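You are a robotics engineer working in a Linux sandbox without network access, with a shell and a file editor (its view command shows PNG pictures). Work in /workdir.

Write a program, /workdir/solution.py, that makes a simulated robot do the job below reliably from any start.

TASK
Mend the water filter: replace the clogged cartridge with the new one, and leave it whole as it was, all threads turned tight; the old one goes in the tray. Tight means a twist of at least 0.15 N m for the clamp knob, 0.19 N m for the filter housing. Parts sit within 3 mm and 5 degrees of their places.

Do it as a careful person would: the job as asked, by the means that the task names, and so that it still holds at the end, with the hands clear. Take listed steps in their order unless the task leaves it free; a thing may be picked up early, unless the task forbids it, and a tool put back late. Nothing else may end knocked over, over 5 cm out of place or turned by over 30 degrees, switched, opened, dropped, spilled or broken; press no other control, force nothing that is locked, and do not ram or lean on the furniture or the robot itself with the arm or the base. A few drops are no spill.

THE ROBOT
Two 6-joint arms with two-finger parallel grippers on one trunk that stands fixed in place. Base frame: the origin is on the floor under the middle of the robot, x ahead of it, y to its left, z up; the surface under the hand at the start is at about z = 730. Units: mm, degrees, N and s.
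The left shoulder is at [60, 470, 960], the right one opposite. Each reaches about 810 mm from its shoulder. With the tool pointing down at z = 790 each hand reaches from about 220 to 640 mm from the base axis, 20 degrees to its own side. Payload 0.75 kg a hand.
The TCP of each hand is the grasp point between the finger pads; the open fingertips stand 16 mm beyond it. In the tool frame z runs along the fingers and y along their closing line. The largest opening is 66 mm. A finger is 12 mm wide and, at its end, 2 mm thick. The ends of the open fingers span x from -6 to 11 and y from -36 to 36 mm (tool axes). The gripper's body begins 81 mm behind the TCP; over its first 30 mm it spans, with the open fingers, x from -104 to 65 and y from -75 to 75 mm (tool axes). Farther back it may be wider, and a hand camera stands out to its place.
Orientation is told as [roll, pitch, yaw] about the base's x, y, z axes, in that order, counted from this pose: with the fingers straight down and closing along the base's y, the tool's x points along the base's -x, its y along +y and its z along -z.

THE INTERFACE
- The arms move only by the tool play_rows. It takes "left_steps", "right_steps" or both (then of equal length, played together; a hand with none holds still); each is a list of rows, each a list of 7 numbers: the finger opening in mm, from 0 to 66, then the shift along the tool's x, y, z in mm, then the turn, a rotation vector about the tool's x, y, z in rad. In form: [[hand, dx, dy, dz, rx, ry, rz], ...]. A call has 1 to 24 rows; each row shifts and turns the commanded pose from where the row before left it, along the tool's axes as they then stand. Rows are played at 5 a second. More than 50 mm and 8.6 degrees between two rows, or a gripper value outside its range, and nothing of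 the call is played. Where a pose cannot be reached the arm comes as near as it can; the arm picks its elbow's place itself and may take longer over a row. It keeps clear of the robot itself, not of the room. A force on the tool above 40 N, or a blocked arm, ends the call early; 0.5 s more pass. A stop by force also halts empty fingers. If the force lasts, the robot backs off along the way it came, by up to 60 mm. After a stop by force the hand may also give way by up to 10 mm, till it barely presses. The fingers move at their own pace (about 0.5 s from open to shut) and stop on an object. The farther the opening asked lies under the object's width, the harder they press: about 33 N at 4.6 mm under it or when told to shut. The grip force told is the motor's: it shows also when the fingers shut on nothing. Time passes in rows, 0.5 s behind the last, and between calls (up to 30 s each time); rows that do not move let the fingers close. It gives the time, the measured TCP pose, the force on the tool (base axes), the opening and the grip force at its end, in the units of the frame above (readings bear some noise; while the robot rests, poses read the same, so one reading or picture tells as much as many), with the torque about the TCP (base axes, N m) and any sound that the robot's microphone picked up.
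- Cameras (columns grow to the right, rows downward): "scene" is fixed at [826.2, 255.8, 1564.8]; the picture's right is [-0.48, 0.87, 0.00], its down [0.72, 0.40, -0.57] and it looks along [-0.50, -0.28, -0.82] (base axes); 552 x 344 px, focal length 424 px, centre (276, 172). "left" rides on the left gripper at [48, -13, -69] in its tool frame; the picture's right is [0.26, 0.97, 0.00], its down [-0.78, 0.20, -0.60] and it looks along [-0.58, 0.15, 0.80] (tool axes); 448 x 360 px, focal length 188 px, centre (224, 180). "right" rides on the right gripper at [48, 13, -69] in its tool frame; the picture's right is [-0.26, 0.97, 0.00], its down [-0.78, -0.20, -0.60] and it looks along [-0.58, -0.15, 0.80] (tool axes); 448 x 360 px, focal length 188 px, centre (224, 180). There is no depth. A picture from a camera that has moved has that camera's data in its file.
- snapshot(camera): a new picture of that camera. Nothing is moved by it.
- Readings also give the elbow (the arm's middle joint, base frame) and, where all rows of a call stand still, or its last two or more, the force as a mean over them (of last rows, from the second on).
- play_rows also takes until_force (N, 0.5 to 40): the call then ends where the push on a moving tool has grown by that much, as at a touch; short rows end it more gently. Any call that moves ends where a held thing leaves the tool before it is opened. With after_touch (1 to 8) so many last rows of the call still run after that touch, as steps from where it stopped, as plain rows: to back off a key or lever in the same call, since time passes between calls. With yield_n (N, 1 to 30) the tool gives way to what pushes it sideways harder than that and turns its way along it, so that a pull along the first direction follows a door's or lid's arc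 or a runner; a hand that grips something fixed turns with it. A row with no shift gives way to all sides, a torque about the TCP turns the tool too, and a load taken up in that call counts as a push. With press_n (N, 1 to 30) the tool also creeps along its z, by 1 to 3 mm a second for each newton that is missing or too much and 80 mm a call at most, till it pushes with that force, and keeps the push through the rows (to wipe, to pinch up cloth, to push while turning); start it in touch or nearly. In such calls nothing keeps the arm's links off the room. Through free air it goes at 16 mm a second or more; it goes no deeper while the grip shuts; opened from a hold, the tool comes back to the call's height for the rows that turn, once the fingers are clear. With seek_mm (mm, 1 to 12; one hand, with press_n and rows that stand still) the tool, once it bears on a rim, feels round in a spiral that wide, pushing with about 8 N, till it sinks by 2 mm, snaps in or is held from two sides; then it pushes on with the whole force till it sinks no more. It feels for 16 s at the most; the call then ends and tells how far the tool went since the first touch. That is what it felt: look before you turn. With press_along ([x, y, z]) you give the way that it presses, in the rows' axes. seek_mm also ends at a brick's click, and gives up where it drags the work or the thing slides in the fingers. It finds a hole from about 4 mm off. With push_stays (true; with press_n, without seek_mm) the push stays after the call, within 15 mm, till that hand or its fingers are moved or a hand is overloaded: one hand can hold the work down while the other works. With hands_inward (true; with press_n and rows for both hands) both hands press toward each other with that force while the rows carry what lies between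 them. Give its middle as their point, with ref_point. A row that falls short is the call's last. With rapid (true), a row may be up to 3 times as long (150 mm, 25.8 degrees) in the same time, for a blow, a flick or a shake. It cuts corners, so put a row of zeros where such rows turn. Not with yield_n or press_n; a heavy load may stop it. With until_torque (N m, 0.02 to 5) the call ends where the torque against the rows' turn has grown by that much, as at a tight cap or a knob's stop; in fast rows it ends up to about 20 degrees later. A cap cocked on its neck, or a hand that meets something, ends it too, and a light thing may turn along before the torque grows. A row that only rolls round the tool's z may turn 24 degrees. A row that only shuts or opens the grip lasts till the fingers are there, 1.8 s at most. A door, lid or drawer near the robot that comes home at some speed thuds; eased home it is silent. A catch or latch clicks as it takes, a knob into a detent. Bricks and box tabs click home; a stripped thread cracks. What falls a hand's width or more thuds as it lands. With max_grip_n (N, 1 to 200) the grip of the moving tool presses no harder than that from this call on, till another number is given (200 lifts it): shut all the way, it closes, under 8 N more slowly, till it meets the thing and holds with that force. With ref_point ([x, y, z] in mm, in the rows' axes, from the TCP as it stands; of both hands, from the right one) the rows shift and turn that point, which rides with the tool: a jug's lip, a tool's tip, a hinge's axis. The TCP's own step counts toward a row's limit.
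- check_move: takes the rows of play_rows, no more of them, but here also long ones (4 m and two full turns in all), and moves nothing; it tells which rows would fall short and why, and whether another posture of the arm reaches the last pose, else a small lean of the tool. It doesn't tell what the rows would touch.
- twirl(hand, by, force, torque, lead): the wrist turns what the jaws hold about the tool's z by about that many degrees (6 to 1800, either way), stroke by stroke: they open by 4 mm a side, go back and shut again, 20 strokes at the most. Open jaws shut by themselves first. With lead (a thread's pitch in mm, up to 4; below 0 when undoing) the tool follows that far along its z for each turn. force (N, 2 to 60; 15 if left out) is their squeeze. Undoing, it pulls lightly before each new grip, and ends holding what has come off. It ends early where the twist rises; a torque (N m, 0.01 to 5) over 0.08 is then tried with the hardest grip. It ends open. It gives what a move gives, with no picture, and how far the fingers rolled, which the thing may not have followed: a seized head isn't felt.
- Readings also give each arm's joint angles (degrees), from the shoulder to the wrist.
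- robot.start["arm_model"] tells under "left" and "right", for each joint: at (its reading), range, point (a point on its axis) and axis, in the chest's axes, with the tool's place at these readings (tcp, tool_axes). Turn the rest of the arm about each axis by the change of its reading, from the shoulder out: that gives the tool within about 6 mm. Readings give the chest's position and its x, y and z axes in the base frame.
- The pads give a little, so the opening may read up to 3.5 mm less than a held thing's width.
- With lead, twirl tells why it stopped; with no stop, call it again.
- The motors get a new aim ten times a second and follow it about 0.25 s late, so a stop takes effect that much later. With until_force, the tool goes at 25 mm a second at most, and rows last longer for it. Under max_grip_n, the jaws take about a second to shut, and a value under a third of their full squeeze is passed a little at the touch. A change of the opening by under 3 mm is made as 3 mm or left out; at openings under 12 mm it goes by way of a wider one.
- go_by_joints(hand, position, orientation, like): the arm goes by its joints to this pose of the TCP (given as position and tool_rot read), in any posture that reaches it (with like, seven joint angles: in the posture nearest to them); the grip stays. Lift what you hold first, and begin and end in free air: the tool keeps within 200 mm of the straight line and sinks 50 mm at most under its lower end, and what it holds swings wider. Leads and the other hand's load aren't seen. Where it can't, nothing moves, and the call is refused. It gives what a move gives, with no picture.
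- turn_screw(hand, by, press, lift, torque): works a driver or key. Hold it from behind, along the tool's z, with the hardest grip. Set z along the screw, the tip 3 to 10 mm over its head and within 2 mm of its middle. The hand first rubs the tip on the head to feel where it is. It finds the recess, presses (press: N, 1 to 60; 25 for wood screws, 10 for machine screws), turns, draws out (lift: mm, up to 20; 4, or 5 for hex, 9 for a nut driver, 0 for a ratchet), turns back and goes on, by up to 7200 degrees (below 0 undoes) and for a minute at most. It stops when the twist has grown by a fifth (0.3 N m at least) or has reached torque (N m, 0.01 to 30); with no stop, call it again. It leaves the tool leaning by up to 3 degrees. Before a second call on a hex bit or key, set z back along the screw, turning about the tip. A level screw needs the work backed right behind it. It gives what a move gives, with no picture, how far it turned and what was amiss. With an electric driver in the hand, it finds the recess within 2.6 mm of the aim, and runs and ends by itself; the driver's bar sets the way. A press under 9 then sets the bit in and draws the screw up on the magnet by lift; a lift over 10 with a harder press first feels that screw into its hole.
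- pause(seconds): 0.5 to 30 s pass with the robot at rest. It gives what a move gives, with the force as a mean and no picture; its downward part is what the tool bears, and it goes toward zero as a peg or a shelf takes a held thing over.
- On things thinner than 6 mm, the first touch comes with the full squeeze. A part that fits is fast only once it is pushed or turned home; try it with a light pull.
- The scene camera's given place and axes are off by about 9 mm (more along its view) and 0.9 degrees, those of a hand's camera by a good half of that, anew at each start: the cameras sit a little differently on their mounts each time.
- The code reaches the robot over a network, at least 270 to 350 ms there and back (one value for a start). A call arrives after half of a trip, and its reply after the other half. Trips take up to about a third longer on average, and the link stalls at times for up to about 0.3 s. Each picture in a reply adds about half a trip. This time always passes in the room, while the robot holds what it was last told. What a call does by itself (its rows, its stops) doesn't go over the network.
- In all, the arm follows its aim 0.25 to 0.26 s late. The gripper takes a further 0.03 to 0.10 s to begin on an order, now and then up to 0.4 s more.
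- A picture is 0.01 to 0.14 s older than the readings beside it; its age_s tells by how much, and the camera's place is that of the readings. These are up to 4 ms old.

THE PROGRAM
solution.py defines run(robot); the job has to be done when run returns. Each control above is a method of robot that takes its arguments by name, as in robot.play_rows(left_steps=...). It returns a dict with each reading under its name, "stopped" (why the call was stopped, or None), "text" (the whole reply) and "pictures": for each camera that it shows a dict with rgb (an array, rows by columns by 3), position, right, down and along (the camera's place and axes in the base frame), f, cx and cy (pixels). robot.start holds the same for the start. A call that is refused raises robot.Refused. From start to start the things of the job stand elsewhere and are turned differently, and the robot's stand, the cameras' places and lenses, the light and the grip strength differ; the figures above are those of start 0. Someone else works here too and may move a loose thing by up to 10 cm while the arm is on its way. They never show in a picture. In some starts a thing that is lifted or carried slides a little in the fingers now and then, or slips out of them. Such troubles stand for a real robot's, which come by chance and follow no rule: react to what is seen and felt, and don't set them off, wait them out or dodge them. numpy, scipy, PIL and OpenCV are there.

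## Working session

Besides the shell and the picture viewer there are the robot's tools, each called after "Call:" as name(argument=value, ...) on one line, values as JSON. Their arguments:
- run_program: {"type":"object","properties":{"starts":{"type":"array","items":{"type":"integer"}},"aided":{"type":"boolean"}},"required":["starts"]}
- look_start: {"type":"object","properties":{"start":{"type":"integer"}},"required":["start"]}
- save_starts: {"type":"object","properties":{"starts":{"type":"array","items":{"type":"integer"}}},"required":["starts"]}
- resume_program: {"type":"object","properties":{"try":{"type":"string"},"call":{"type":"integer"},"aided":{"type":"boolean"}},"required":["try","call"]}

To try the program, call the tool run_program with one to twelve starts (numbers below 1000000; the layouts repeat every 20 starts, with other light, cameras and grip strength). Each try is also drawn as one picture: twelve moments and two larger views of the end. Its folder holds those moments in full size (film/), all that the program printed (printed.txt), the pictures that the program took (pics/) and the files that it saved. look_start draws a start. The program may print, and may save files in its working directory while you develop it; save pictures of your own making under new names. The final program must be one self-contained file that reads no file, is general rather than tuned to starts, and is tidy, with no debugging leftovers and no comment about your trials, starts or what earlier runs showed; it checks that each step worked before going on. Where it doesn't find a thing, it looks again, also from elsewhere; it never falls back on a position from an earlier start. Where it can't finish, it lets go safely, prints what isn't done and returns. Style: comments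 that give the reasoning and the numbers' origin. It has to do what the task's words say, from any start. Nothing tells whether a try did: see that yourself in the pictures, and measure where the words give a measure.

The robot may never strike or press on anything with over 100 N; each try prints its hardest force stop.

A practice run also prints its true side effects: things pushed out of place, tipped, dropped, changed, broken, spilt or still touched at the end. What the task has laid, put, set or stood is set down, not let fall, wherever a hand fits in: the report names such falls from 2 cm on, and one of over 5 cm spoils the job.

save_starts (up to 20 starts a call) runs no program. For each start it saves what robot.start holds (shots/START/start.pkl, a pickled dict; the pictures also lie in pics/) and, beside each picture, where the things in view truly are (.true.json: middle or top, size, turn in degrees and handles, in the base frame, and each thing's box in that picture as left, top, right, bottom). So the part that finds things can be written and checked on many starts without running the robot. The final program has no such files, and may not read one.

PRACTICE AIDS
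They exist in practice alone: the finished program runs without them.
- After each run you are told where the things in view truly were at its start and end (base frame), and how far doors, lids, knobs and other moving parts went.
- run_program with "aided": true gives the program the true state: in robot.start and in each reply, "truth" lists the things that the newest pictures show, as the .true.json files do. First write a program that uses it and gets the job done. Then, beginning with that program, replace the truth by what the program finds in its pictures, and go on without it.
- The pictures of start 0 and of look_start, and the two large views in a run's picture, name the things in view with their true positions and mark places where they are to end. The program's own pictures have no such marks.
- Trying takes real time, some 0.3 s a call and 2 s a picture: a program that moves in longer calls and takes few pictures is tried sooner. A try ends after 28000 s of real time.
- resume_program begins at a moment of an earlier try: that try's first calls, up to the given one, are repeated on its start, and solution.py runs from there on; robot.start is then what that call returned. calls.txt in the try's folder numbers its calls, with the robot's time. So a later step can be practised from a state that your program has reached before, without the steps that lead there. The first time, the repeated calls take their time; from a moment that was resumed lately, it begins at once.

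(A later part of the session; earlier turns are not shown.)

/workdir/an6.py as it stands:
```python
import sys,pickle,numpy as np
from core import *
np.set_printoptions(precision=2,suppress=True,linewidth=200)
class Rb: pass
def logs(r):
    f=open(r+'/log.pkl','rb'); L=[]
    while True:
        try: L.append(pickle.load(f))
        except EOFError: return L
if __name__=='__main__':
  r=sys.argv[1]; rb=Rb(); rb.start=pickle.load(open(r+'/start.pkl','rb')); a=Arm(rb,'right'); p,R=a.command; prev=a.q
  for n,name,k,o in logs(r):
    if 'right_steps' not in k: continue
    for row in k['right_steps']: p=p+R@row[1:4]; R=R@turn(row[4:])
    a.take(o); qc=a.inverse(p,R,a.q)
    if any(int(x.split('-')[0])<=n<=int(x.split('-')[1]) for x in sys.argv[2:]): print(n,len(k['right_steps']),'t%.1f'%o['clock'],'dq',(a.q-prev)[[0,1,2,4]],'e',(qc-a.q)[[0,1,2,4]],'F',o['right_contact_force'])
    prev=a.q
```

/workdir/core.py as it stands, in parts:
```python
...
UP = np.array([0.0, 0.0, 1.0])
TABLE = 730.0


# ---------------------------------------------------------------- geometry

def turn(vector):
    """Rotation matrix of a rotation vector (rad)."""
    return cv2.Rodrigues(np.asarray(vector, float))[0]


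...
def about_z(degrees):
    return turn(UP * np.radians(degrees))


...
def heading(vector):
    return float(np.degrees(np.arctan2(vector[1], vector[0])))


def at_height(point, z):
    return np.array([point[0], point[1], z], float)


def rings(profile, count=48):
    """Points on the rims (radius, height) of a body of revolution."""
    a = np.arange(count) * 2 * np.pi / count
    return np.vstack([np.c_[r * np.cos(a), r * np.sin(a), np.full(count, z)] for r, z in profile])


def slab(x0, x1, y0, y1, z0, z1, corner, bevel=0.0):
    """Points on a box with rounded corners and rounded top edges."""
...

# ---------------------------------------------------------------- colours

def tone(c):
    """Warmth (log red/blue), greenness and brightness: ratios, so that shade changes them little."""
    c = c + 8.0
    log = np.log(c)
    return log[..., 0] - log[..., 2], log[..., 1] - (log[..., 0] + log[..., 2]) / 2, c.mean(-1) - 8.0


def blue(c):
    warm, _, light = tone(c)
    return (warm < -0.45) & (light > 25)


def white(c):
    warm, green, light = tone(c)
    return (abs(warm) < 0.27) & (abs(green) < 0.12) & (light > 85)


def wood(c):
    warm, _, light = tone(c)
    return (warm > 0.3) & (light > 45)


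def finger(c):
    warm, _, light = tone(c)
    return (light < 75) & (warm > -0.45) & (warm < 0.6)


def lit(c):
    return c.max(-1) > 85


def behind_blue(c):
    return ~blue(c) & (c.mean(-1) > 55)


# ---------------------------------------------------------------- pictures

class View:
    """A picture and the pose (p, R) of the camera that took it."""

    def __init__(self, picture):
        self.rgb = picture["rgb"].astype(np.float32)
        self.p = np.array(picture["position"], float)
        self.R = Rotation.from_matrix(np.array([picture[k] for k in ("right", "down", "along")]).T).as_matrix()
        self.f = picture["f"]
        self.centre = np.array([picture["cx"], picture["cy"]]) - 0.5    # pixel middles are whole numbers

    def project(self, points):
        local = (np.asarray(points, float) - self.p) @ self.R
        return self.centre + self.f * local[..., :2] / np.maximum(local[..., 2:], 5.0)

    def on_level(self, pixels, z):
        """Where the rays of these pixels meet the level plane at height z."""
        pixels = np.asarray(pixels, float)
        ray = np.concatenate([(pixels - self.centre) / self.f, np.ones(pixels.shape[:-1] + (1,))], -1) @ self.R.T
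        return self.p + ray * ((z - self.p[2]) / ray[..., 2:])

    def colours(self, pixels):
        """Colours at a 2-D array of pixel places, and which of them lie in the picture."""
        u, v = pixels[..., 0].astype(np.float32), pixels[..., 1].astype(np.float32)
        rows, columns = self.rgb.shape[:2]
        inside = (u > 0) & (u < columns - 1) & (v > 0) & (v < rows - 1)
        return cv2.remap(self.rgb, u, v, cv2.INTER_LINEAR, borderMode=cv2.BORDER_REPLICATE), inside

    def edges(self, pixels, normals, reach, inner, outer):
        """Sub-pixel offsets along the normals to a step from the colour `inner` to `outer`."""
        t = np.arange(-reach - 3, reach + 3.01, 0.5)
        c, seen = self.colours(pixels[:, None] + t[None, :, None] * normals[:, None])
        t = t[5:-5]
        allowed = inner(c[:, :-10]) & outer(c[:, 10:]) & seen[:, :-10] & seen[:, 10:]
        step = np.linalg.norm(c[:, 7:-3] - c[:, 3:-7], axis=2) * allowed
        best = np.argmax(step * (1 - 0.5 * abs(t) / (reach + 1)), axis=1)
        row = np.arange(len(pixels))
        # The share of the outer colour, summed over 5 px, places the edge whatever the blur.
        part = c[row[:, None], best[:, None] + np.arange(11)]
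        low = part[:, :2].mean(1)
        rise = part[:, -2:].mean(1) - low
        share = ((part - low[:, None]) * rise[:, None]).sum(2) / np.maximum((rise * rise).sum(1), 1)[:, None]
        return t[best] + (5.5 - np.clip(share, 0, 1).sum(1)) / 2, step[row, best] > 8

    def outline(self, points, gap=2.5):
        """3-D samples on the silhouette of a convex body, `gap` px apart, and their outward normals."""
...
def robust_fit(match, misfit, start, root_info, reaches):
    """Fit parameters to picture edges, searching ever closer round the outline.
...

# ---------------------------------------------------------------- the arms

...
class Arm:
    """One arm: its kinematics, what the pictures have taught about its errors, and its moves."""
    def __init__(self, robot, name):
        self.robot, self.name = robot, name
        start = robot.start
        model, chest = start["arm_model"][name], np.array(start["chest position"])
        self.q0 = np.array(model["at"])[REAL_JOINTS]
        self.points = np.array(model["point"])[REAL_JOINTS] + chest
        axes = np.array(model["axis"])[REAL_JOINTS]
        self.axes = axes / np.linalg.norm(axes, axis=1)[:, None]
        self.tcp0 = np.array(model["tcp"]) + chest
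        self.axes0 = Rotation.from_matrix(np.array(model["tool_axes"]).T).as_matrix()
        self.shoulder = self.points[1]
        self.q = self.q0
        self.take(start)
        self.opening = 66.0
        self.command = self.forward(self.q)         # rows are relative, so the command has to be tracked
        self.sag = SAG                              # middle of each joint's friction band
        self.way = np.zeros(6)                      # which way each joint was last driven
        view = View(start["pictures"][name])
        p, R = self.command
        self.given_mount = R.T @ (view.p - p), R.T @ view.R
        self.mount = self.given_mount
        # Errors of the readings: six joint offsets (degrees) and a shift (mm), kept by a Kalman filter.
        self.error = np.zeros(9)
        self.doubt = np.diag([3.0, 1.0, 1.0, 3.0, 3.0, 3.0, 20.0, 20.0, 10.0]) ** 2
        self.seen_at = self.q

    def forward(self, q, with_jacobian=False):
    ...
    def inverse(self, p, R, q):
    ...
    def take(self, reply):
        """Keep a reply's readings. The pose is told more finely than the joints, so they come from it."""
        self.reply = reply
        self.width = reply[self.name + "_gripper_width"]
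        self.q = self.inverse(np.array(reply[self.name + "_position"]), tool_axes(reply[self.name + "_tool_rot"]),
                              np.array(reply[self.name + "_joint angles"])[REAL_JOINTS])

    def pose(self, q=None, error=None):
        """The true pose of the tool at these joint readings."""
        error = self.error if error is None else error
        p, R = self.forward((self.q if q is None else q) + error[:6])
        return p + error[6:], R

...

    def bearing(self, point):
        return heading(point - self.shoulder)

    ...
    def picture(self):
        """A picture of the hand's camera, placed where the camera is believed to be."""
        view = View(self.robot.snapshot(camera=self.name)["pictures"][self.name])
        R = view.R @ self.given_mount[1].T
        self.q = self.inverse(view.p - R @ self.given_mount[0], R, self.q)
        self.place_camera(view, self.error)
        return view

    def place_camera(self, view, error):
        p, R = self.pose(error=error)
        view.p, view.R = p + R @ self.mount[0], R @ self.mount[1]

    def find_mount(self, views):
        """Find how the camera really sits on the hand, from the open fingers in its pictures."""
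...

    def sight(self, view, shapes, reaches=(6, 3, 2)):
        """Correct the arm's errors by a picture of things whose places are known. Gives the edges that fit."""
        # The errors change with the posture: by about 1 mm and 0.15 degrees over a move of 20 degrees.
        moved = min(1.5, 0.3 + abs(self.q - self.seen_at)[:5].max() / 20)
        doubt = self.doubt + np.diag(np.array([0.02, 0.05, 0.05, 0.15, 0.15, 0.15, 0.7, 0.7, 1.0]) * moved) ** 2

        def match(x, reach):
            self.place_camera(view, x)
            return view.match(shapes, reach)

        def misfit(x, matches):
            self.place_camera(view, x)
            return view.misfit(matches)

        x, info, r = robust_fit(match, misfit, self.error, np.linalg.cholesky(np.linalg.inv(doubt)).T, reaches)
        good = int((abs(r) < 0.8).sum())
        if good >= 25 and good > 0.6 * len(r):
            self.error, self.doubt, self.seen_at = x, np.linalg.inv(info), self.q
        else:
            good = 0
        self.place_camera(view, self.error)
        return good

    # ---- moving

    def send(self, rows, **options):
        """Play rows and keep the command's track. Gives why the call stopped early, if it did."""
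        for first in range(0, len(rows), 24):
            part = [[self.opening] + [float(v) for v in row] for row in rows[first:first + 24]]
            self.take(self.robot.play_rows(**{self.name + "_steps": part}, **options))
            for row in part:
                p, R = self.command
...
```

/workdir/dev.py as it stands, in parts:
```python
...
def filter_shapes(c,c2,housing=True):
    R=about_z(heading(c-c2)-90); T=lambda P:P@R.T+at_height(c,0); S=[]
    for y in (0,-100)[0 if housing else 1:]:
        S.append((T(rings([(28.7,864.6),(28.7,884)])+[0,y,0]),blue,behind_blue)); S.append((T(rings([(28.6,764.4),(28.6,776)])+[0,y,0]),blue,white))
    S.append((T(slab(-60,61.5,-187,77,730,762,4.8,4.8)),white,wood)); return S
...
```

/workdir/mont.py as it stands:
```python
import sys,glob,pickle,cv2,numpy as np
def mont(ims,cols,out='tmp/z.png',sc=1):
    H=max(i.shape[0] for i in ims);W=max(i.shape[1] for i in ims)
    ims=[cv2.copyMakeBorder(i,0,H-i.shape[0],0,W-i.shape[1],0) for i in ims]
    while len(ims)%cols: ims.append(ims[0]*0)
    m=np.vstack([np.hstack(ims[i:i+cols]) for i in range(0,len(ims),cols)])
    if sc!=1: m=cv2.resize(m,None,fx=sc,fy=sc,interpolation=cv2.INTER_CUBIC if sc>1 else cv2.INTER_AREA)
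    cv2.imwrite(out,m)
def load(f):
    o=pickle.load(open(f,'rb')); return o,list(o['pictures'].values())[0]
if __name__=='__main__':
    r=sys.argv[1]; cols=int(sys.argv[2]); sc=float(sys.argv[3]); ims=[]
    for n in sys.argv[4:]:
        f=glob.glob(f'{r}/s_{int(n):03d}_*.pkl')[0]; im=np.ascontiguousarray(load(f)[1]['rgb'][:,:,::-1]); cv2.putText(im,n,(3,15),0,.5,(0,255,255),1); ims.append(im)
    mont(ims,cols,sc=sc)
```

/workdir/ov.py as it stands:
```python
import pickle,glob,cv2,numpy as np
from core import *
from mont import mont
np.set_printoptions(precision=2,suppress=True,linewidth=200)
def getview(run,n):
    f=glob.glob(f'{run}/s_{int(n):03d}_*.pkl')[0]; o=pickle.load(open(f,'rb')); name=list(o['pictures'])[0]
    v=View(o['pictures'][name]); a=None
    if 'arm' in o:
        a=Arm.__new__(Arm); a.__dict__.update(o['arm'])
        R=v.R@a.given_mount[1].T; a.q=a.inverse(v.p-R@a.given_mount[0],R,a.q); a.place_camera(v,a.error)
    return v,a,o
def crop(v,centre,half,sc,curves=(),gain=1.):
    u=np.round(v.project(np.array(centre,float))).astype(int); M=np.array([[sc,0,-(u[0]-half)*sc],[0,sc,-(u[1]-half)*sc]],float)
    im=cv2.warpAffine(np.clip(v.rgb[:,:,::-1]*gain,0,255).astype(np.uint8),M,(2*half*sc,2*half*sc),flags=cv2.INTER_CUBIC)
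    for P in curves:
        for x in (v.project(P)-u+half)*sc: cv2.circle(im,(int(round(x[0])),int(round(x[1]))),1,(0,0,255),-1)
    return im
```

View /workdir/tmp/z.png

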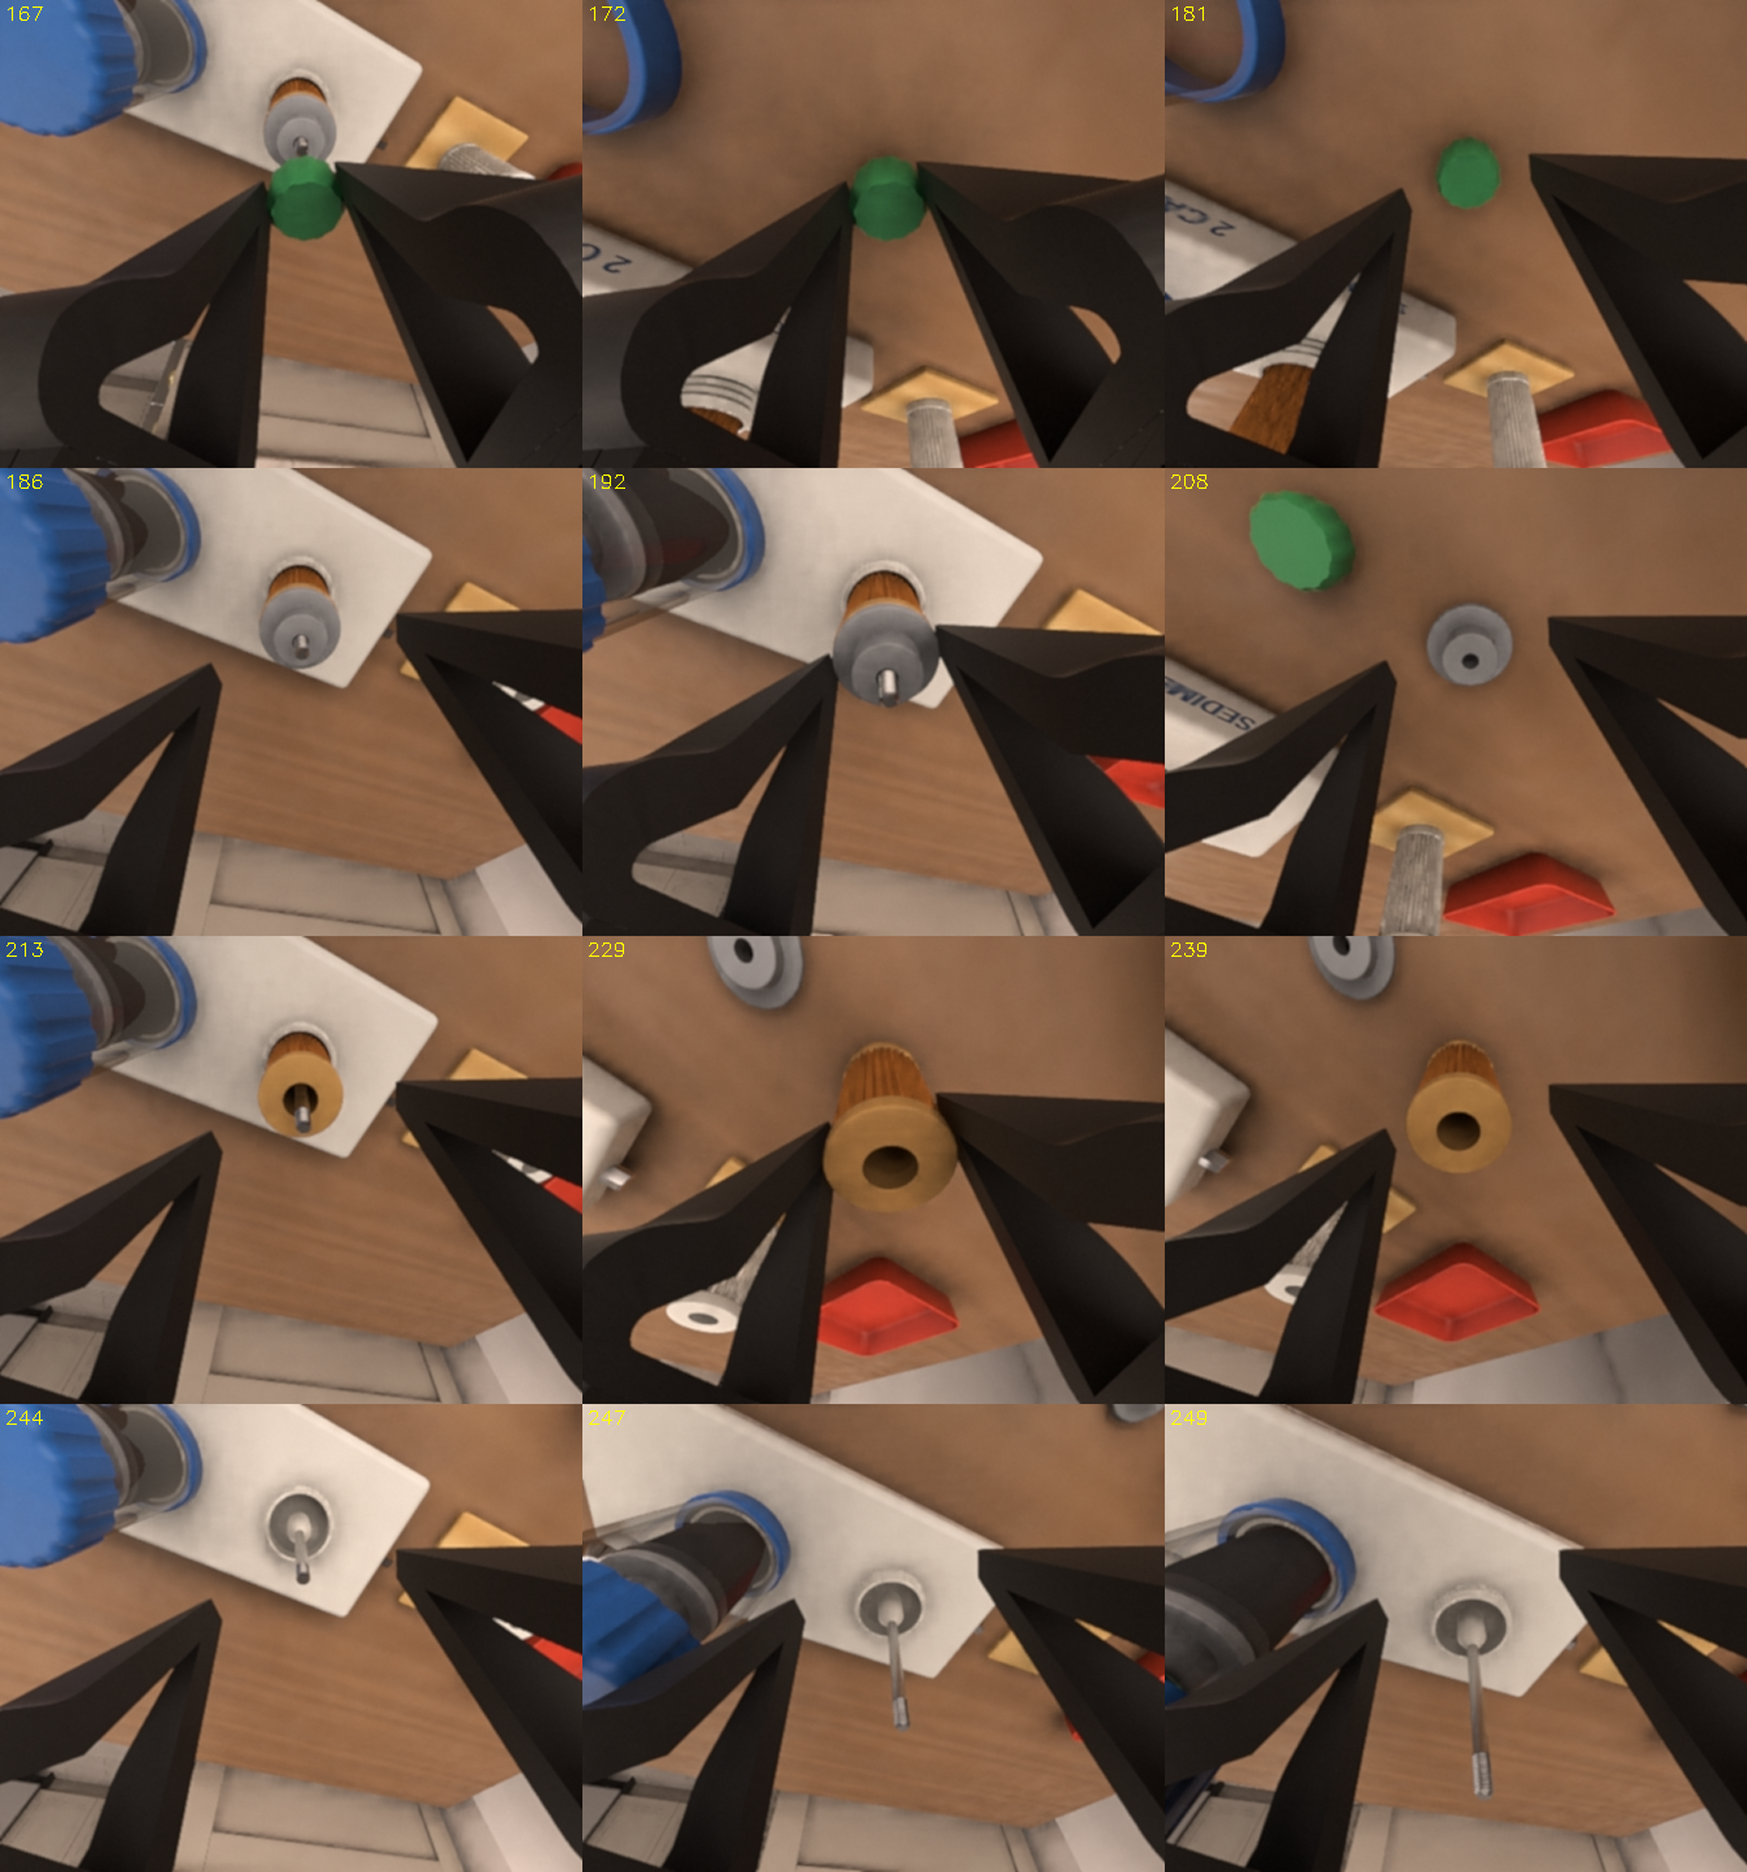

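```bash
cd /workdir; cat >> ov.py <<'E'
exec(open('/workdir/dev.py').read()); np.set_printoptions(precision=2,suppress=True,linewidth=200)
E
python3 - <<'E'
from ov import *
c=np.array([485.5,-149.5,0]); c2=np.array([483,-249.4,0]); S=filter_shapes(c,c2,False); ims=[]
v,a,o=getview('runs/014_start5',249); a.sight(v,S)
ims.append(crop(v,c+[0,0,770],42,5,[rings([(24,776),(21,776),(7,790)],24)+c]))
ims.append(crop(v,c+[0,0,858],30,7,[rings([(3,866),(3,852)],12)+c]))
v,a,o=getview('runs/014_start5',244); a.sight(v,S)
ims.append(crop(v,c+[0,0,800],42,5,[rings([(24,776),(21,776),(3,866)],24)+c]))
v,a,o=getview('runs/014_start5',192)
ims.append(crop(v,c+[0,0,845],53,4,[rings([(19.5,836),(19.5,842),(12,852)],24)+c]))
v,a,o=getview('runs/014_start5',208); s=np.array([325,-68,0.])
ims.append(crop(v,s+[0,0,740],42,5,[rings([(19.5,730),(19.5,736),(12,746),(3.5,746)],24)+s]))
v,a,o=getview('runs/014_start5',213); a.sight(v,S)
ims.append(crop(v,c+[0,0,830],53,4,[rings([(20,836),(8,836)],24)+c]))
mont(ims,3)
E
```

```text
(no output)
```

View /workdir/tmp/z.png

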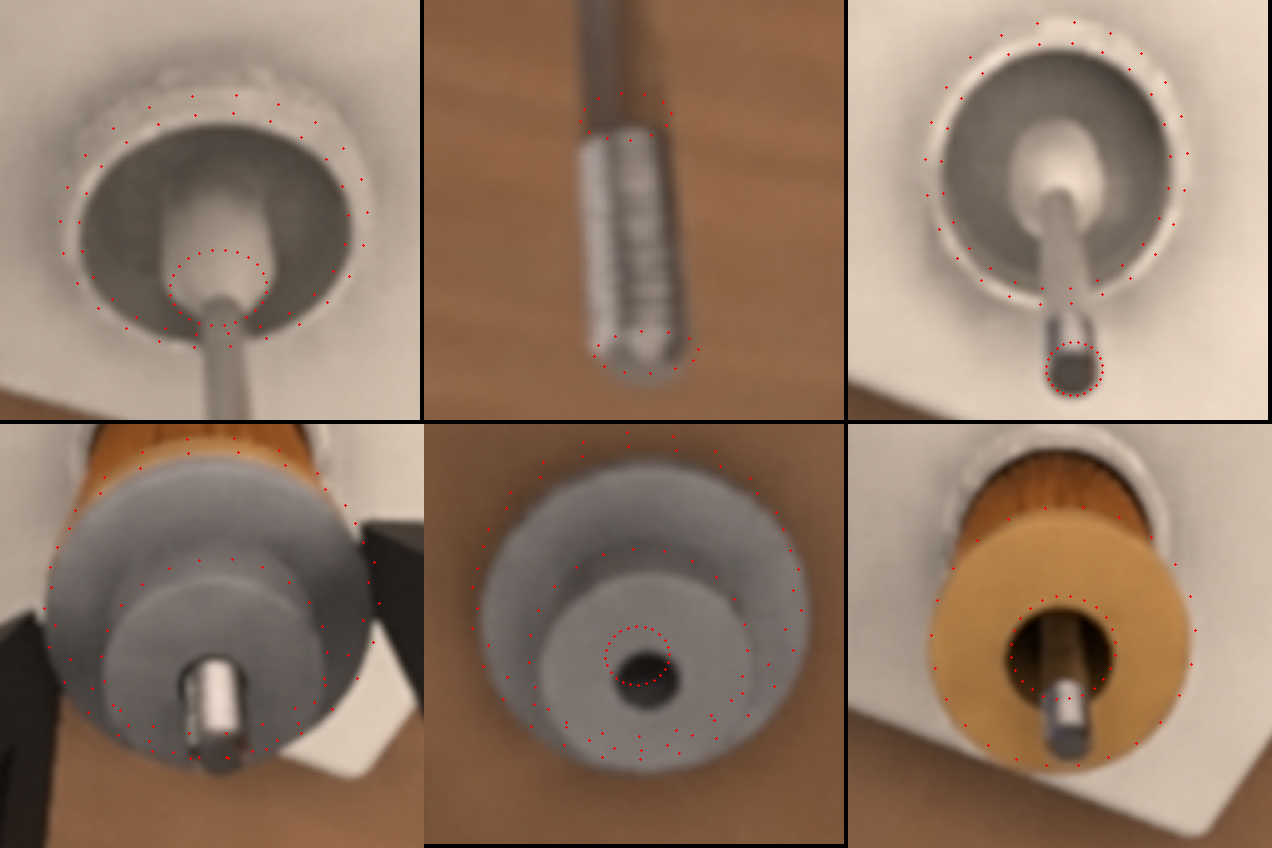

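```bash
cd /workdir
cat > an9.py <<'E'
from ov import *
import json
def samp(v,P):
    c,ok=v.colours(v.project(np.array(P,float))[None]); c=c[0][ok[0]]
    return np.median(c,0) if len(c) else None
def rel(c,w):
    a,b=np.array(tone(c)),np.array(tone(w)); return np.r_[a[:2],a[2],a[:2]-b[:2],np.log((a[2]+8)/(b[2]+8))]
def woodcol(v):
    w,g,l=tone(v.rgb); m=(w>0.3)&(l>45)&(abs(g)<.12); return np.median(v.rgb[m],0)
for n,nm,P in [(181,'knob',rings([(6,749)])+[333,-138,0]),(208,'plate',rings([(8,746)])+[325,-68,0]),(208,'flange',rings([(16,735)])+[325,-68,0]),(239,'old',rings([(14,802)])+[328,9,0]),(213,'old',rings([(14,836)])+[485.5,-149.5,0]),(186,'plate',rings([(8,852)])+[485.5,-149.5,0])]:
    v,a,o=getview('runs/014_start5',n); w=woodcol(v); c=samp(v,P); print(nm,c,w,rel(c,w))
for s in range(20):
    st=pickle.load(open(f'shots/{s}/start.pkl','rb'))
    for cam in ('scene','left','right'):
        v=View(st['pictures'][cam]); w=woodcol(v); 
        W,G,L=tone(v.rgb)
        out=[np.array(tone(w))]
        for m in ((W>1.0)&(G<-.2)&(L>30),(W<-.45)&(L>25),(W>.5)&(G>tone(w)[1]+.07)&(L>tone(w)[2]*1.2),(abs(W)<.35)&(L>tone(w)[2]*1.4)):
            out.append(np.array(tone(np.median(v.rgb[m],0)))[:2] if m.sum()>30 else None)
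        if s%2==0: print(s,cam,*out)
E
python3 an9.py
```

```text
knob [ 52.38 106.26  60.85] [131.  93.  66.] [-0.13  0.57 73.16 -0.76  0.58 -0.25]
plate [123.21 115.01 110.31] [130.  92.  66.] [  0.1   -0.01 116.18  -0.52  -0.     0.18]
flange [118.43 110.49 105.93] [130.  92.  66.] [  0.1   -0.01 111.62  -0.52  -0.     0.14]
old [153.38 106.82  57.8 ] [128.  90.  63.] [  0.9    0.11 106.     0.25   0.11   0.11]
old [171.8  122.8   67.53] [140.  99.  70.] [  0.87   0.12 120.71   0.23   0.12   0.15]
plate [126.31 118.04 114.  ] [139.  98.  69.] [  0.1   -0.02 119.45  -0.55  -0.01   0.15]
0 scene [  0.41   0.03 126.67] [ 1.33 -0.38] [-0.78  0.02] [0.51 0.1 ] [0.06 0.01]
0 left [  0.44   0.02 108.33] [ 1.16 -0.37] [-0.96  0.05] [0.56 0.11] [0.04 0.02]
0 right [  0.39   0.02 136.67] [ 1.29 -0.3 ] [-1.09  0.08] [0.56 0.11] [-0.02  0.02]
2 scene [  0.36   0.03 133.67] [ 1.23 -0.39] [-0.79 -0.02] None [0.07 0.02]
2 left [  0.4    0.01 122.67] [ 1.1  -0.37] [-0.91  0.04] [0.54 0.09] [-0.01 -0.01]
2 right [  0.35   0.02 131.33] [ 1.24 -0.33] [-1.06  0.04] [0.53 0.11] [-0.03  0.01]
4 scene [  0.51   0.01 116.  ] [ 1.06 -0.33] [-0.73 -0.01] [0.59 0.08] [ 0.13 -0.  ]
4 left [  0.49   0.02 105.  ] [ 1.19 -0.35] [-0.87  0.07] [0.6  0.11] [0.06 0.01]
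4 right [  0.42   0.02 104.  ] None [-1.08  0.06] [0.57 0.12] [0.01 0.01]
6 scene [  0.5    0.01 158.67] [ 1.46 -0.42] [-0.62 -0.01] [0.53 0.08] [0.14 0.  ]
6 left [  0.5    0.02 140.  ] [ 1.19 -0.37] [-0.82  0.04] [0.57 0.1 ] [0.07 0.  ]
6 right [  0.48   0.01 169.67] None [-1.01  0.06] [0.54 0.12] [0.02 0.  ]
8 scene [  0.5   -0.   137.33] [ 1.2  -0.36] [-0.71 -0.03] [0.59 0.07] [ 0.09 -0.01]
8 left [  0.47   0.01 133.  ] [ 1.18 -0.38] [-0.88  0.03] [0.59 0.09] [0.05 0.  ]
8 right [  0.42   0.01 121.33] None [-1.01  0.05] [0.56 0.09] [0.03 0.  ]
10 scene [  0.5    0.01 115.67] [ 1.22 -0.38] [-0.83  0.04] [0.58 0.09] [ 0.06 -0.  ]
10 left [  0.37   0.02 140.33] [ 1.08 -0.38] [-1.    0.07] [0.54 0.12] [-0.04  0.01]
10 right [  0.43   0.01 154.67] None [-1.08  0.08] [0.56 0.09] [0.01 0.  ]
12 scene [ 0.52  0.02 99.  ] [ 1.23 -0.38] [-0.92  0.06] [0.62 0.11] [0.07 0.01]
12 left [  0.47   0.03 137.67] [ 1.16 -0.35] [-0.9   0.06] [0.59 0.12] [0.05 0.01]
12 right [  0.51   0.02 124.67] None [-1.02  0.06] [0.63 0.1 ] [0.11 0.01]
14 scene [  0.4    0.01 125.  ] [ 1.26 -0.42] [-0.8  0. ] [0.51 0.08] [0.   0.01]
14 left [  0.39   0.01 111.67] [ 1.08 -0.39] [-1.    0.04] [0.54 0.11] [-0.03  0.  ]
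14 right [  0.46   0.02 129.67] None [-1.04  0.07] [0.59 0.1 ] [0.05 0.01]
16 scene [  0.34  -0.   126.67] [ 1.29 -0.42] [-0.8   0.01] None [ 0.01 -0.01]
16 left [  0.39   0.02 128.33] [ 1.1  -0.36] [-0.99  0.06] [0.55 0.11] [-0.    0.02]
16 right [  0.32   0.03 115.  ] None [-1.07  0.03] None [-0.11  0.01]
18 scene [  0.33   0.01 126.  ] [ 1.25 -0.42] [-0.86  0.01] None [-0.02  0.  ]
18 left [  0.44   0.01 159.33] [ 1.11 -0.37] [-0.91  0.02] [0.56 0.1 ] [0. 0.]
18 right [  0.37   0.03 141.  ] [ 1.17 -0.38] [-1.11  0.08] [0.55 0.11] [-0.    0.02]
```

```bash
cd /workdir; python3 - <<'E'
from ov import *
ims=[]
def cr(run,n,u,half,sc):
    v,a,o=getview(run,n); M=np.array([[sc,0,-(u[0]-half)*sc],[0,sc,-(u[1]-half)*sc]],float)
    return cv2.warpAffine(np.clip(v.rgb[:,:,::-1]*1.3,0,255).astype(np.uint8),M,(2*half*sc,2*half*sc),flags=cv2.INTER_CUBIC)
ims=[cr('runs/013_start5',168,(224,190),105,2),cr('runs/012_start5',163,(213,165),21,10),cr('runs/014_start5',172,(234,150),42,5)]
mont(ims,3)
E
```

```text
(no output)
```

View /workdir/tmp/z.png

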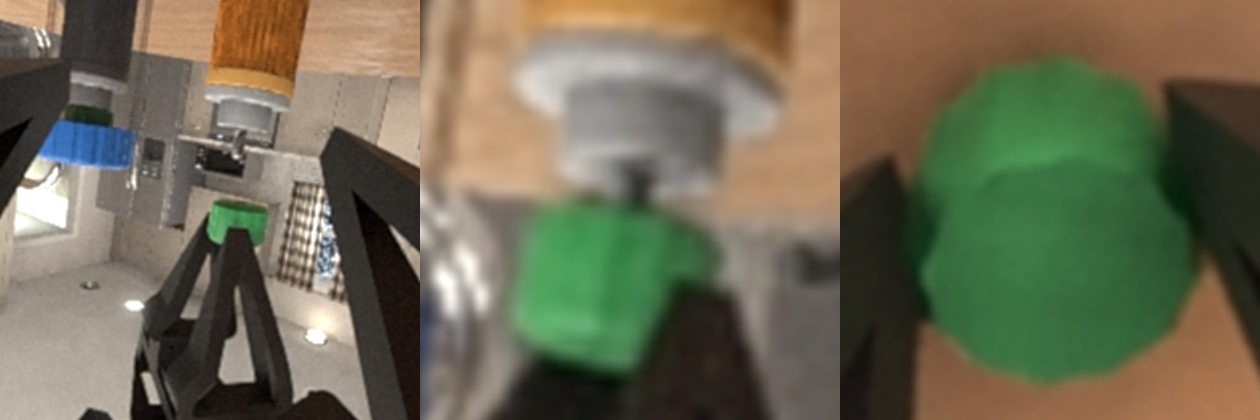

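```bash
cd /workdir; cat > an10.py <<'E'
from an6 import *
r=sys.argv[1]; n0,arms,_=pickle.load(open(sys.argv[2],'rb')); a=Arm.__new__(Arm); a.__dict__.update(arms['right']); p,R=a.command; prev=a.q
for n,name,k,o in logs(r):
    if 'right_steps' not in k: continue
    qs=[]
    for row in k['right_steps']: p=p+R@row[1:4]; R=R@turn(row[4:])
    a.take(o); qc=a.inverse(p,R,a.q); pm=a.forward(a.q)[0]
    if len(k['right_steps'])>1 or len(sys.argv)>3: print(n,len(k['right_steps']),'rz %.0f %.0f'%(np.linalg.norm((pm-a.shoulder)[:2]),pm[2]),'dq',np.round((a.q-prev)[[0,1,2,4]],1),'e',(qc-a.q)[[0,1,2,4]],'g',o['right_gripper_force'])
    prev=a.q
E
python3 an10.py runs/014_start5 runs/012_start5/state_k9.pkl
```

```text
165 7 rz 534 906 dq [-0.  -0.4 -3.6  4.2] e [ 0.02 -2.4   0.19  0.02] g 30.1
166 9 rz 535 911 dq [ 0.  -0.1 -0.6  0.7] e [-0.02 -2.22  0.75 -0.54] g 29.8
169 3 rz 532 925 dq [ 0.2  0.1 -2.9  4.1] e [ 0.09 -1.8   0.29 -0.14] g 30.1
170 14 rz 421 922 dq [ 13.3 -22.8  39.  -15.7] e [ 0.12 -1.79  0.78 -0.48] g 29.3
171 14 rz 420 762 dq [  0.2  16.3   8.4 -24.6] e [-0.02  0.35  0.61 -0.42] g 30.0
180 7 rz 425 778 dq [ 0.  -2.8 -0.5  3.7] e [-0.05 -1.98  0.21 -0.11] g 0.0
182 14 rz 424 929 dq [  0.1 -14.9  -8.3  23.1] e [-0.15 -1.85 -0.07 -0.03] g 0.1
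184 14 rz 532 922 dq [-13.5  23.3 -37.6  14.7] e [-0.1   0.25 -0.15  0.23] g 0.1
185 5 rz 530 889 dq [ 0.   1.3  4.  -4.7] e [-0.1  -0.1   0.95 -0.52] g 0.1
188 9 rz 531 856 dq [ 0.   1.9  2.9 -5. ] e [-0.05 -0.18  1.41 -1.  ] g 0.1
193 14 rz 533 904 dq [ 0.  -2.6 -4.7  6.7] e [ 0.05 -2.41  0.32 -0.15] g 29.8
195 4 rz 532 923 dq [ 0.  -0.5 -2.7  3.4] e [ 0.14 -2.56  0.37 -0.21] g 30.0
196 16 rz 472 920 dq [ 19.7 -13.7  24.4 -10.8] e [ 0.06 -2.1   0.59 -0.15] g 30.3
197 14 rz 472 762 dq [  0.   14.1   8.1 -22. ] e [ 0.02  0.22  0.68 -0.47] g 29.5
207 7 rz 472 774 dq [-0.1 -3.3  0.8  3.5] e [ 0.07 -2.11  0.5   0.38] g 0.0
209 14 rz 474 929 dq [  0.1 -12.7  -9.9  22.5] e [-0.07 -2.27  0.08  0.05] g 0.1
211 16 rz 531 924 dq [-19.6  13.5 -22.5   9.1] e [-0.18  0.05  0.13 -0.14] g 0.2
212 6 rz 531 882 dq [-0.1  1.4  5.7 -7.1] e [-0.11  0.15  0.76 -0.23] g 0.0
214 13 rz 530 827 dq [-0.1  3.6  4.2 -7.6] e [ 0.01  0.12  0.63 -0.32] g 0.0
225 22 rz 533 954 dq [ -0.   -3.4 -14.   17.2] e [ 0.11 -2.95  1.22 -0.76] g 13.0
227 20 rz 545 957 dq [24.3  2.9 -5.9  2.1] e [ 0.07 -0.45  0.63 -0.28] g 12.8
228 14 rz 541 807 dq [  0.    5.4  19.  -24. ] e [ 0.03  0.09  0.5  -0.3 ] g 12.6
238 7 rz 543 820 dq [ 0.1 -1.9 -1.   3.1] e [ 0.13 -2.38 -0.27  0.39] g 0.0
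240 11 rz 543 928 dq [  0.   -4.8 -12.1  17.3] e [ 0.09 -2.74  0.29 -0.14] g 0.0
242 20 rz 532 928 dq [-24.2  -3.    6.3  -3. ] e [-0.17 -0.08  0.44 -0.43] g 0.1
243 5 rz 532 895 dq [-0.2  1.1  4.2 -5.3] e [ 0.01 -0.22  1.32 -0.72] g 0.1
245 6 rz 485 894 dq [ -0.1 -10.3  18.4  -8.1] e [ 0.1  -2.27  0.94 -0.62] g 0.1
246 6 rz 488 855 dq [ 0.6  2.6  3.2 -6.7] e [-0.27  0.78  0.93 -0.51] g 0.0
248 5 rz 489 831 dq [ 0.5  2.1  1.3 -3.8] e [-0.91  1.56  1.21 -1.13] g 0.0
250 9 rz 488 918 dq [-1.  -5.8 -7.4 14.2] e [ 0.01 -2.04 -0.35  0.5 ] g 0.0
```

```bash
cd /workdir; cp core.py core_old.py; python3 - <<'E'
s=open('core.py').read()
head=s[:s.index("# ---------------------------------------------------------------- colours")]
view=s[s.index("# ---------------------------------------------------------------- pictures"):s.index("# ---------------------------------------------------------------- the arms")]
arm=s[s.index("# ---------------------------------------------------------------- the arms"):]
head=head.replace('''TABLE = 730.0
''','''TABLE = 730.0


class Unable(Exception):
    """A step could not be done."""
''')
colours='''# ---------------------------------------------------------------- colours
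# Each camera is balanced so that the table has the colour below. Warmth and greenness are then about:
# table 0.47, 0; white and grey 0, 0; blue -0.9, 0; knob -0.3, 0.6; tray 1.2, -0.4; clogged top 0.7, 0.12.

TABLE_COLOUR = np.array([156.0, 123.0, 94.0])


def tone(c):
    """Warmth (log red/blue), greenness and brightness: ratios, so that shade changes them little."""
    log = np.log(np.maximum(c, 0) + 8.0)
    return log[..., 0] - log[..., 2], log[..., 1] - (log[..., 0] + log[..., 2]) / 2, c.mean(-1)


def blue(c):
    warm, greenness, light = tone(c)
    return (warm < -0.45) & (greenness < 0.3) & (light > 25)


def white(c):
    warm, greenness, light = tone(c)
    return (abs(warm) < 0.25) & (abs(greenness) < 0.12) & (light > 85)


def green(c):
    return tone(c)[1] > 0.28


def red(c):
    warm, greenness, _ = tone(c)
    return (warm > 0.7) & (greenness < -0.2)


def amber(c):
    warm, greenness, light = tone(c)
    return (warm > 0.52) & ((greenness > 0.065) | (warm > 0.9)) & (greenness > -0.15) & (light > 60)


def wood(c):
    warm, _, light = tone(c)
    return (warm > 0.28) & (light > 45)


def finger(c):
    warm, greenness, light = tone(c)
    return (light < 70) & (warm > -0.45) & (warm < 0.5) & (greenness < 0.28)


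def lit(c):
    return c.max(-1) > 85


def dim(c):
    return c.mean(-1) < 110


def other_than(colour):
    """Whatever may lie behind a thing of this colour. A finger in front of it gives no true edge."""
    return lambda c: ~colour(c) & ~finger(c)


'''
view=view.replace('''    def __init__(self, picture):
        self.rgb = picture["rgb"].astype(np.float32)
''','''    def __init__(self, picture, balance=1.0):
        self.rgb = ((picture["rgb"] + 8.0) * balance - 8.0).astype(np.float32)
''')
i=view.index("    def on_level"); j=view.index("    def colours")
view=view[:i]+view[j:]
view=view.replace('''    def edges(self''','''    def level(self, z):
        """The picture laid onto the cells of the level plane at height z, and which cells are in it."""
        points = np.dstack([CELLS, np.full(CELLS.shape[:2], z)])
        c, inside = self.colours(self.project(points))
        return c, inside & ((points - self.p) @ self.R[:, 2] > 20)

    def edges(self''')
view=view.replace('''class View:''','''CELL = 2.0
CELLS = np.dstack(np.meshgrid(np.arange(210, 760, CELL), np.arange(-560, 560, CELL), indexing="ij"))


class View:''')
parts='''# ---------------------------------------------------------------- the things
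# All sizes are in mm and were measured from the hand cameras' pictures.

class Part:
    """A round part. Its origin is the point where it is gripped, `hold` above its foot.

    bodies: the rims (radius, height over the foot) of its convex pieces; the last rim is its top face's.
    bore: the radius of the hole in that face. seat: the height of its foot in the filter.
    width and squeeze: the jaws' opening (mm) and force (N) on it. gape: their opening round it.
    """

    def __init__(self, name, colour, bodies, bore, hold, seat, width, squeeze, gape, pitch=0.0, turns=0.0):
        self.name, self.colour, self.bore, self.hold, self.seat = name, colour, bore, hold, seat
        self.width, self.squeeze, self.gape, self.pitch, self.turns = width, squeeze, gape, pitch, turns
        self.radius, self.height = bodies[-1][-1]
        self.extent = max(r for body in bodies for r, _ in body)
        self.shapes = [(rings(body) - UP * hold, colour, other_than(colour)) for body in bodies]
        if bore:
            self.shapes.append((rings([(bore, self.height)]) - UP * hold, dim, colour))

    def candidates(self, view, floor):
        """Where the part's top face may be if it stands at the height `floor`; the likeliest first."""
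        c, inside = view.level(floor + self.height)
        span = np.arange(-21, 22) * CELL
        r = np.hypot(*np.meshgrid(span, span))
        face = (r > self.bore + 1.5 if self.bore else True) & (r < self.radius - 1)
        around = (r > self.extent + 3) & (r < self.extent + 10)
        kernel = face / face.sum() - 0.6 * around / around.sum()
        if self.bore > 5:
            hole = r < self.bore - 3
            kernel = kernel - 0.5 * hole / hole.sum()
        score = cv2.filter2D((self.colour(c) & inside).astype(np.float32), -1, kernel)
        found = []
        while len(found) < 4 and score.max() > 0.55:
            xy = CELLS[np.unravel_index(score.argmax(), score.shape)]
            found.append(at_height(xy, floor + self.hold))
            score[np.linalg.norm(CELLS - xy, axis=2) < 2 * self.extent] = 0
        return found

    def fit(self, view, p, R, slack, tilt, reaches):
        """The part's pose near (p, R), and the share of its outline that fits there.

        It may lie about `slack` mm and `tilt` degrees off.
        """
        def pose(x):
            return p + x[:3], R @ turn(np.radians([x[3], x[4], 0]))

        x, _, r = robust_fit(lambda x, reach: view.match(self.shapes, reach, *pose(x)),
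                             lambda x, matches: view.misfit(matches, *pose(x)),
                             np.zeros(5), np.diag([1 / slack] * 3 + [1 / tilt] * 2), reaches)
        p, R = pose(x)
        whole = sum(len(view.outline(points @ R.T + p)[0]) for points, _, _ in self.shapes)
        return p, R, (abs(r) < 0.9).sum() / whole


TUBE = [(19.6, 0), (20, 68), (20, 72)]
HOUSING = Part("housing", blue, [[(28.6, 0.4), (28.6, 12)], [(28.7, 100.6), (28.7, 120)]], bore=0,
               hold=111, seat=764, width=55.5, squeeze=30, gape=66, pitch=4, turns=2.5)
KNOB = Part("clamp knob", green, [[(13.2, 2), (13.2, 19)]], bore=0,
            hold=17, seat=852, width=25.3, squeeze=30, gape=42, pitch=1, turns=6)
PLATE = Part("seal plate", white, [[(19.5, 0), (19.5, 4)], [(12, 4), (12, 16)]], bore=3.7,
             hold=21, seat=836, width=23, squeeze=30, gape=35)
CLOGGED = Part("clogged cartridge", amber, [TUBE], bore=8, hold=62, seat=764, width=38.6, squeeze=16, gape=66)
FRESH = Part("new cartridge", white, [TUBE], bore=8, hold=62, seat=764, width=38.6, squeeze=16, gape=66)

# The filter's frame has its origin under the clogged cartridge; the carbon block stands at y = -100.
SPACING = 100.0
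ROD_TOP = 867.0
CLEAR = 892.0                               # 8 mm over the housings' caps


def housing_at(y):
    return [(points + [0, y, HOUSING.seat + HOUSING.hold], inner, outer) for points, inner, outer in HOUSING.shapes]


OPEN_FILTER = [(slab(-60, 61.5, -187, 77, TABLE, 762, 4.8, 4.8), white, wood)] + housing_at(-SPACING)
WHOLE_FILTER = OPEN_FILTER + housing_at(0)


'''
arm=arm.replace('''        view = View(start["pictures"][name])
''','''        view = View(start["pictures"][name])
        c, inside = view.level(TABLE)
        warm, greenness, light = tone(c)
        table = inside & (warm > 0.2) & (warm < 0.9) & (abs(greenness) < 0.08) & (light > 60)
        self.balance = (TABLE_COLOUR + 8) / (np.median(c[table], axis=0) + 8)
''')
arm=arm.replace('''        # Errors of the readings: six joint offsets (degrees) and a shift (mm), kept by a Kalman filter.
        self.error = np.zeros(9)
        self.doubt = np.diag([3.0, 1.0, 1.0, 3.0, 3.0, 3.0, 20.0, 20.0, 10.0]) ** 2
        self.seen_at = self.q
''','''        # A Kalman filter keeps the errors of the readings (five joint offsets in degrees, the height in mm)
        # and the filter's x, y and yaw. The waist's offset and a level shift of the arm need no place
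        # in it: the arm finds everything with its own camera, so they cancel.
        self.state = np.zeros(9)
        self.doubt = np.diag([1.0, 1.0, 3.0, 3.0, 3.0, 10.0, 1.0, 1.0, 1.0]) ** 2
        self.seen_at = self.q
        self.part = self.held = None                # the part in the jaws, and its pose in the tool's frame
''')
i=arm.index("    def pose(self"); j=arm.index("    def bearing")
arm=arm[:i]+'''    def pose(self, state=None):
        """The true pose of the tool."""
        state = self.state if state is None else state
        p, R = self.forward(self.q + np.r_[0, state[:5]])
        return p + UP * state[5], R

    def joints_for(self, p, R, near):
        offsets = np.r_[0, self.state[:5]]
        return self.inverse(p - UP * self.state[5], R, near + offsets) - offsets

    def axis(self, z=0.0):
        """The point at height z on the axis of the filter's rod."""
        return at_height(self.state[6:8], z)

'''+arm[j:]
arm=arm.replace('["pictures"][self.name])\n        R = view','["pictures"][self.name], self.balance)\n        R = view')
arm=arm.replace("self.place_camera(view, self.error)","self.place_camera(view)").replace('''    def place_camera(self, view, error):
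        p, R = self.pose(error=error)''','''    def place_camera(self, view, state=None):
        p, R = self.pose(state)''')
i=arm.index("    def sight(self"); j=arm.index("    # ---- moving")
arm=arm[:i]+'''    def match_filter(self, view, shapes, guess=None):
        """Fit the state to a picture of the filter, from where it was or from a fresh guess (x, y, yaw).

        Gives how many of the edges fit, the new state and its covariance.
        """
        # The errors change with the posture: by about 1 mm and 0.15 degrees over a move of 20 degrees.
        moved = min(1.5, 0.4 + abs(self.q - self.seen_at)[:5].max() / 20)
        doubt = self.doubt + np.diag(np.array([0.05, 0.05, 0.15, 0.15, 0.15, 1.0, 1.5, 1.5, 0.7]) * moved) ** 2
        start, reaches = self.state, (7, 4, 2, 2)
        if guess is not None:
            start, reaches = np.r_[self.state[:6], guess], (12, 12, 7, 4, 2, 2)
            doubt = doubt + np.diag([0] * 6 + [20, 20, 6]) ** 2

        def match(x, reach):
            self.place_camera(view, x)
            return view.match(shapes, reach, at_height(x[6:8], 0), about_z(x[8]))

        def misfit(x, matches):
            self.place_camera(view, x)
            return view.misfit(matches, at_height(x[6:8], 0), about_z(x[8]))

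        x, info, r = robust_fit(match, misfit, start, np.linalg.cholesky(np.linalg.inv(doubt)).T, reaches)
        self.place_camera(view)
        good = int((abs(r) < 0.8).sum())
        return good if good > 0.6 * len(r) else 0, x, np.linalg.inv(info)

    def sight(self, view, shapes, guesses=(None,)):
        """Update the state by the best of these fits, if the filter shows in the picture."""
        good, state, doubt = max((self.match_filter(view, shapes, g) for g in guesses), key=lambda fit: fit[0])
        if good >= 60:
            self.state, self.doubt, self.seen_at = state, doubt, self.q
            self.place_camera(view)
        return good >= 60

'''+arm[j:]
open('core.py','w').write(head+colours+view+parts+arm)
E
cat > an11.py <<'E'
# offline check of filter finding on start pictures + run 003 pictures
from ov import *
import json
class Rb: pass
def guesses(view):
    caps=HOUSING.candidates(view,HOUSING.seat); out=[]
    for a in caps:
        for b in caps:
            if abs(np.linalg.norm(a-b)-SPACING)<18:
                def lightness(p):
                    c,ok=view.colours(view.project(np.array([at_height(p,z) for z in (790,800,810,820)]))[None]); return (c[...,0]-c[...,2]).mean()
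                if lightness(a)>lightness(b): out.append(np.r_[a[:2],heading(a-b)-90]); print('   warm',lightness(a),lightness(b))
    return out
for s in range(0,20):
    rb=Rb(); rb.start=pickle.load(open(f'shots/{s}/start.pkl','rb'))
    for nm in ('right',):
        a=Arm(rb,nm); v=View(rb.start['pictures'][nm],a.balance); q=a.find_mount([v]); a.place_camera(v)
        g=guesses(v); f=[a.match_filter(v,WHOLE_FILTER,x) for x in g]
        print(s,nm,a.balance,'mount %.2f'%q,len(HOUSING.candidates(v,764)),[(x[0],x[1]) for x in f])
E
python3 an11.py
```

```text
0 right [0.98 0.93 0.9 ] mount 0.99 1 []
1 right [0.92 0.87 0.8 ] mount 0.95 1 []
2 right [0.99 0.93 0.88] mount 0.99 1 []
   warm 77.82635 4.1806135
3 right [0.93 0.92 0.91] mount 1.00 2 [(176, array([  -0.22,   -0.14,    0.31,    1.3 ,   -0.05,    5.43,  475.99, -103.9 ,    1.73]))]
4 right [1.17 1.12 1.09] mount 1.00 1 []
   warm 85.20867 3.278738
5 right [1.06 1.15 1.21] mount 1.00 2 [(209, array([  -0.51,   -0.19,    0.52,   -0.81,   -0.19,    2.22,  485.71, -153.18,   -1.64]))]
6 right [0.75 0.75 0.75] mount 0.99 1 []
7 right [0.88 0.86 0.85] mount 1.00 1 []
8 right [1.04 1.01 0.98] mount 0.99 1 []
9 right [0.94 0.92 0.91] mount 0.93 1 []
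10 right [0.84 0.82 0.8 ] mount 0.99 1 []
11 right [0.8  0.74 0.69] mount 0.85 1 []
   warm 70.576225 -17.14938
12 right [1.01 1.02 1.06] mount 0.96 2 [(260, array([  -0.14,   -0.14,   -1.17,    1.99,    0.41,    7.12,  488.32, -133.96,   -0.83]))]
13 right [0.77 0.76 0.75] mount 0.98 1 []
14 right [0.99 0.97 0.97] mount 0.99 1 []
15 right [0.87 0.87 0.88] mount 0.96 1 []
16 right [1.09 0.98 0.9 ] mount 0.82 1 []
17 right [0.88 0.87 0.86] mount 0.99 1 []
18 right [0.92 0.86 0.82] mount 1.00 1 []
19 right [0.76 0.9  1.01] mount 0.79 0 []
```

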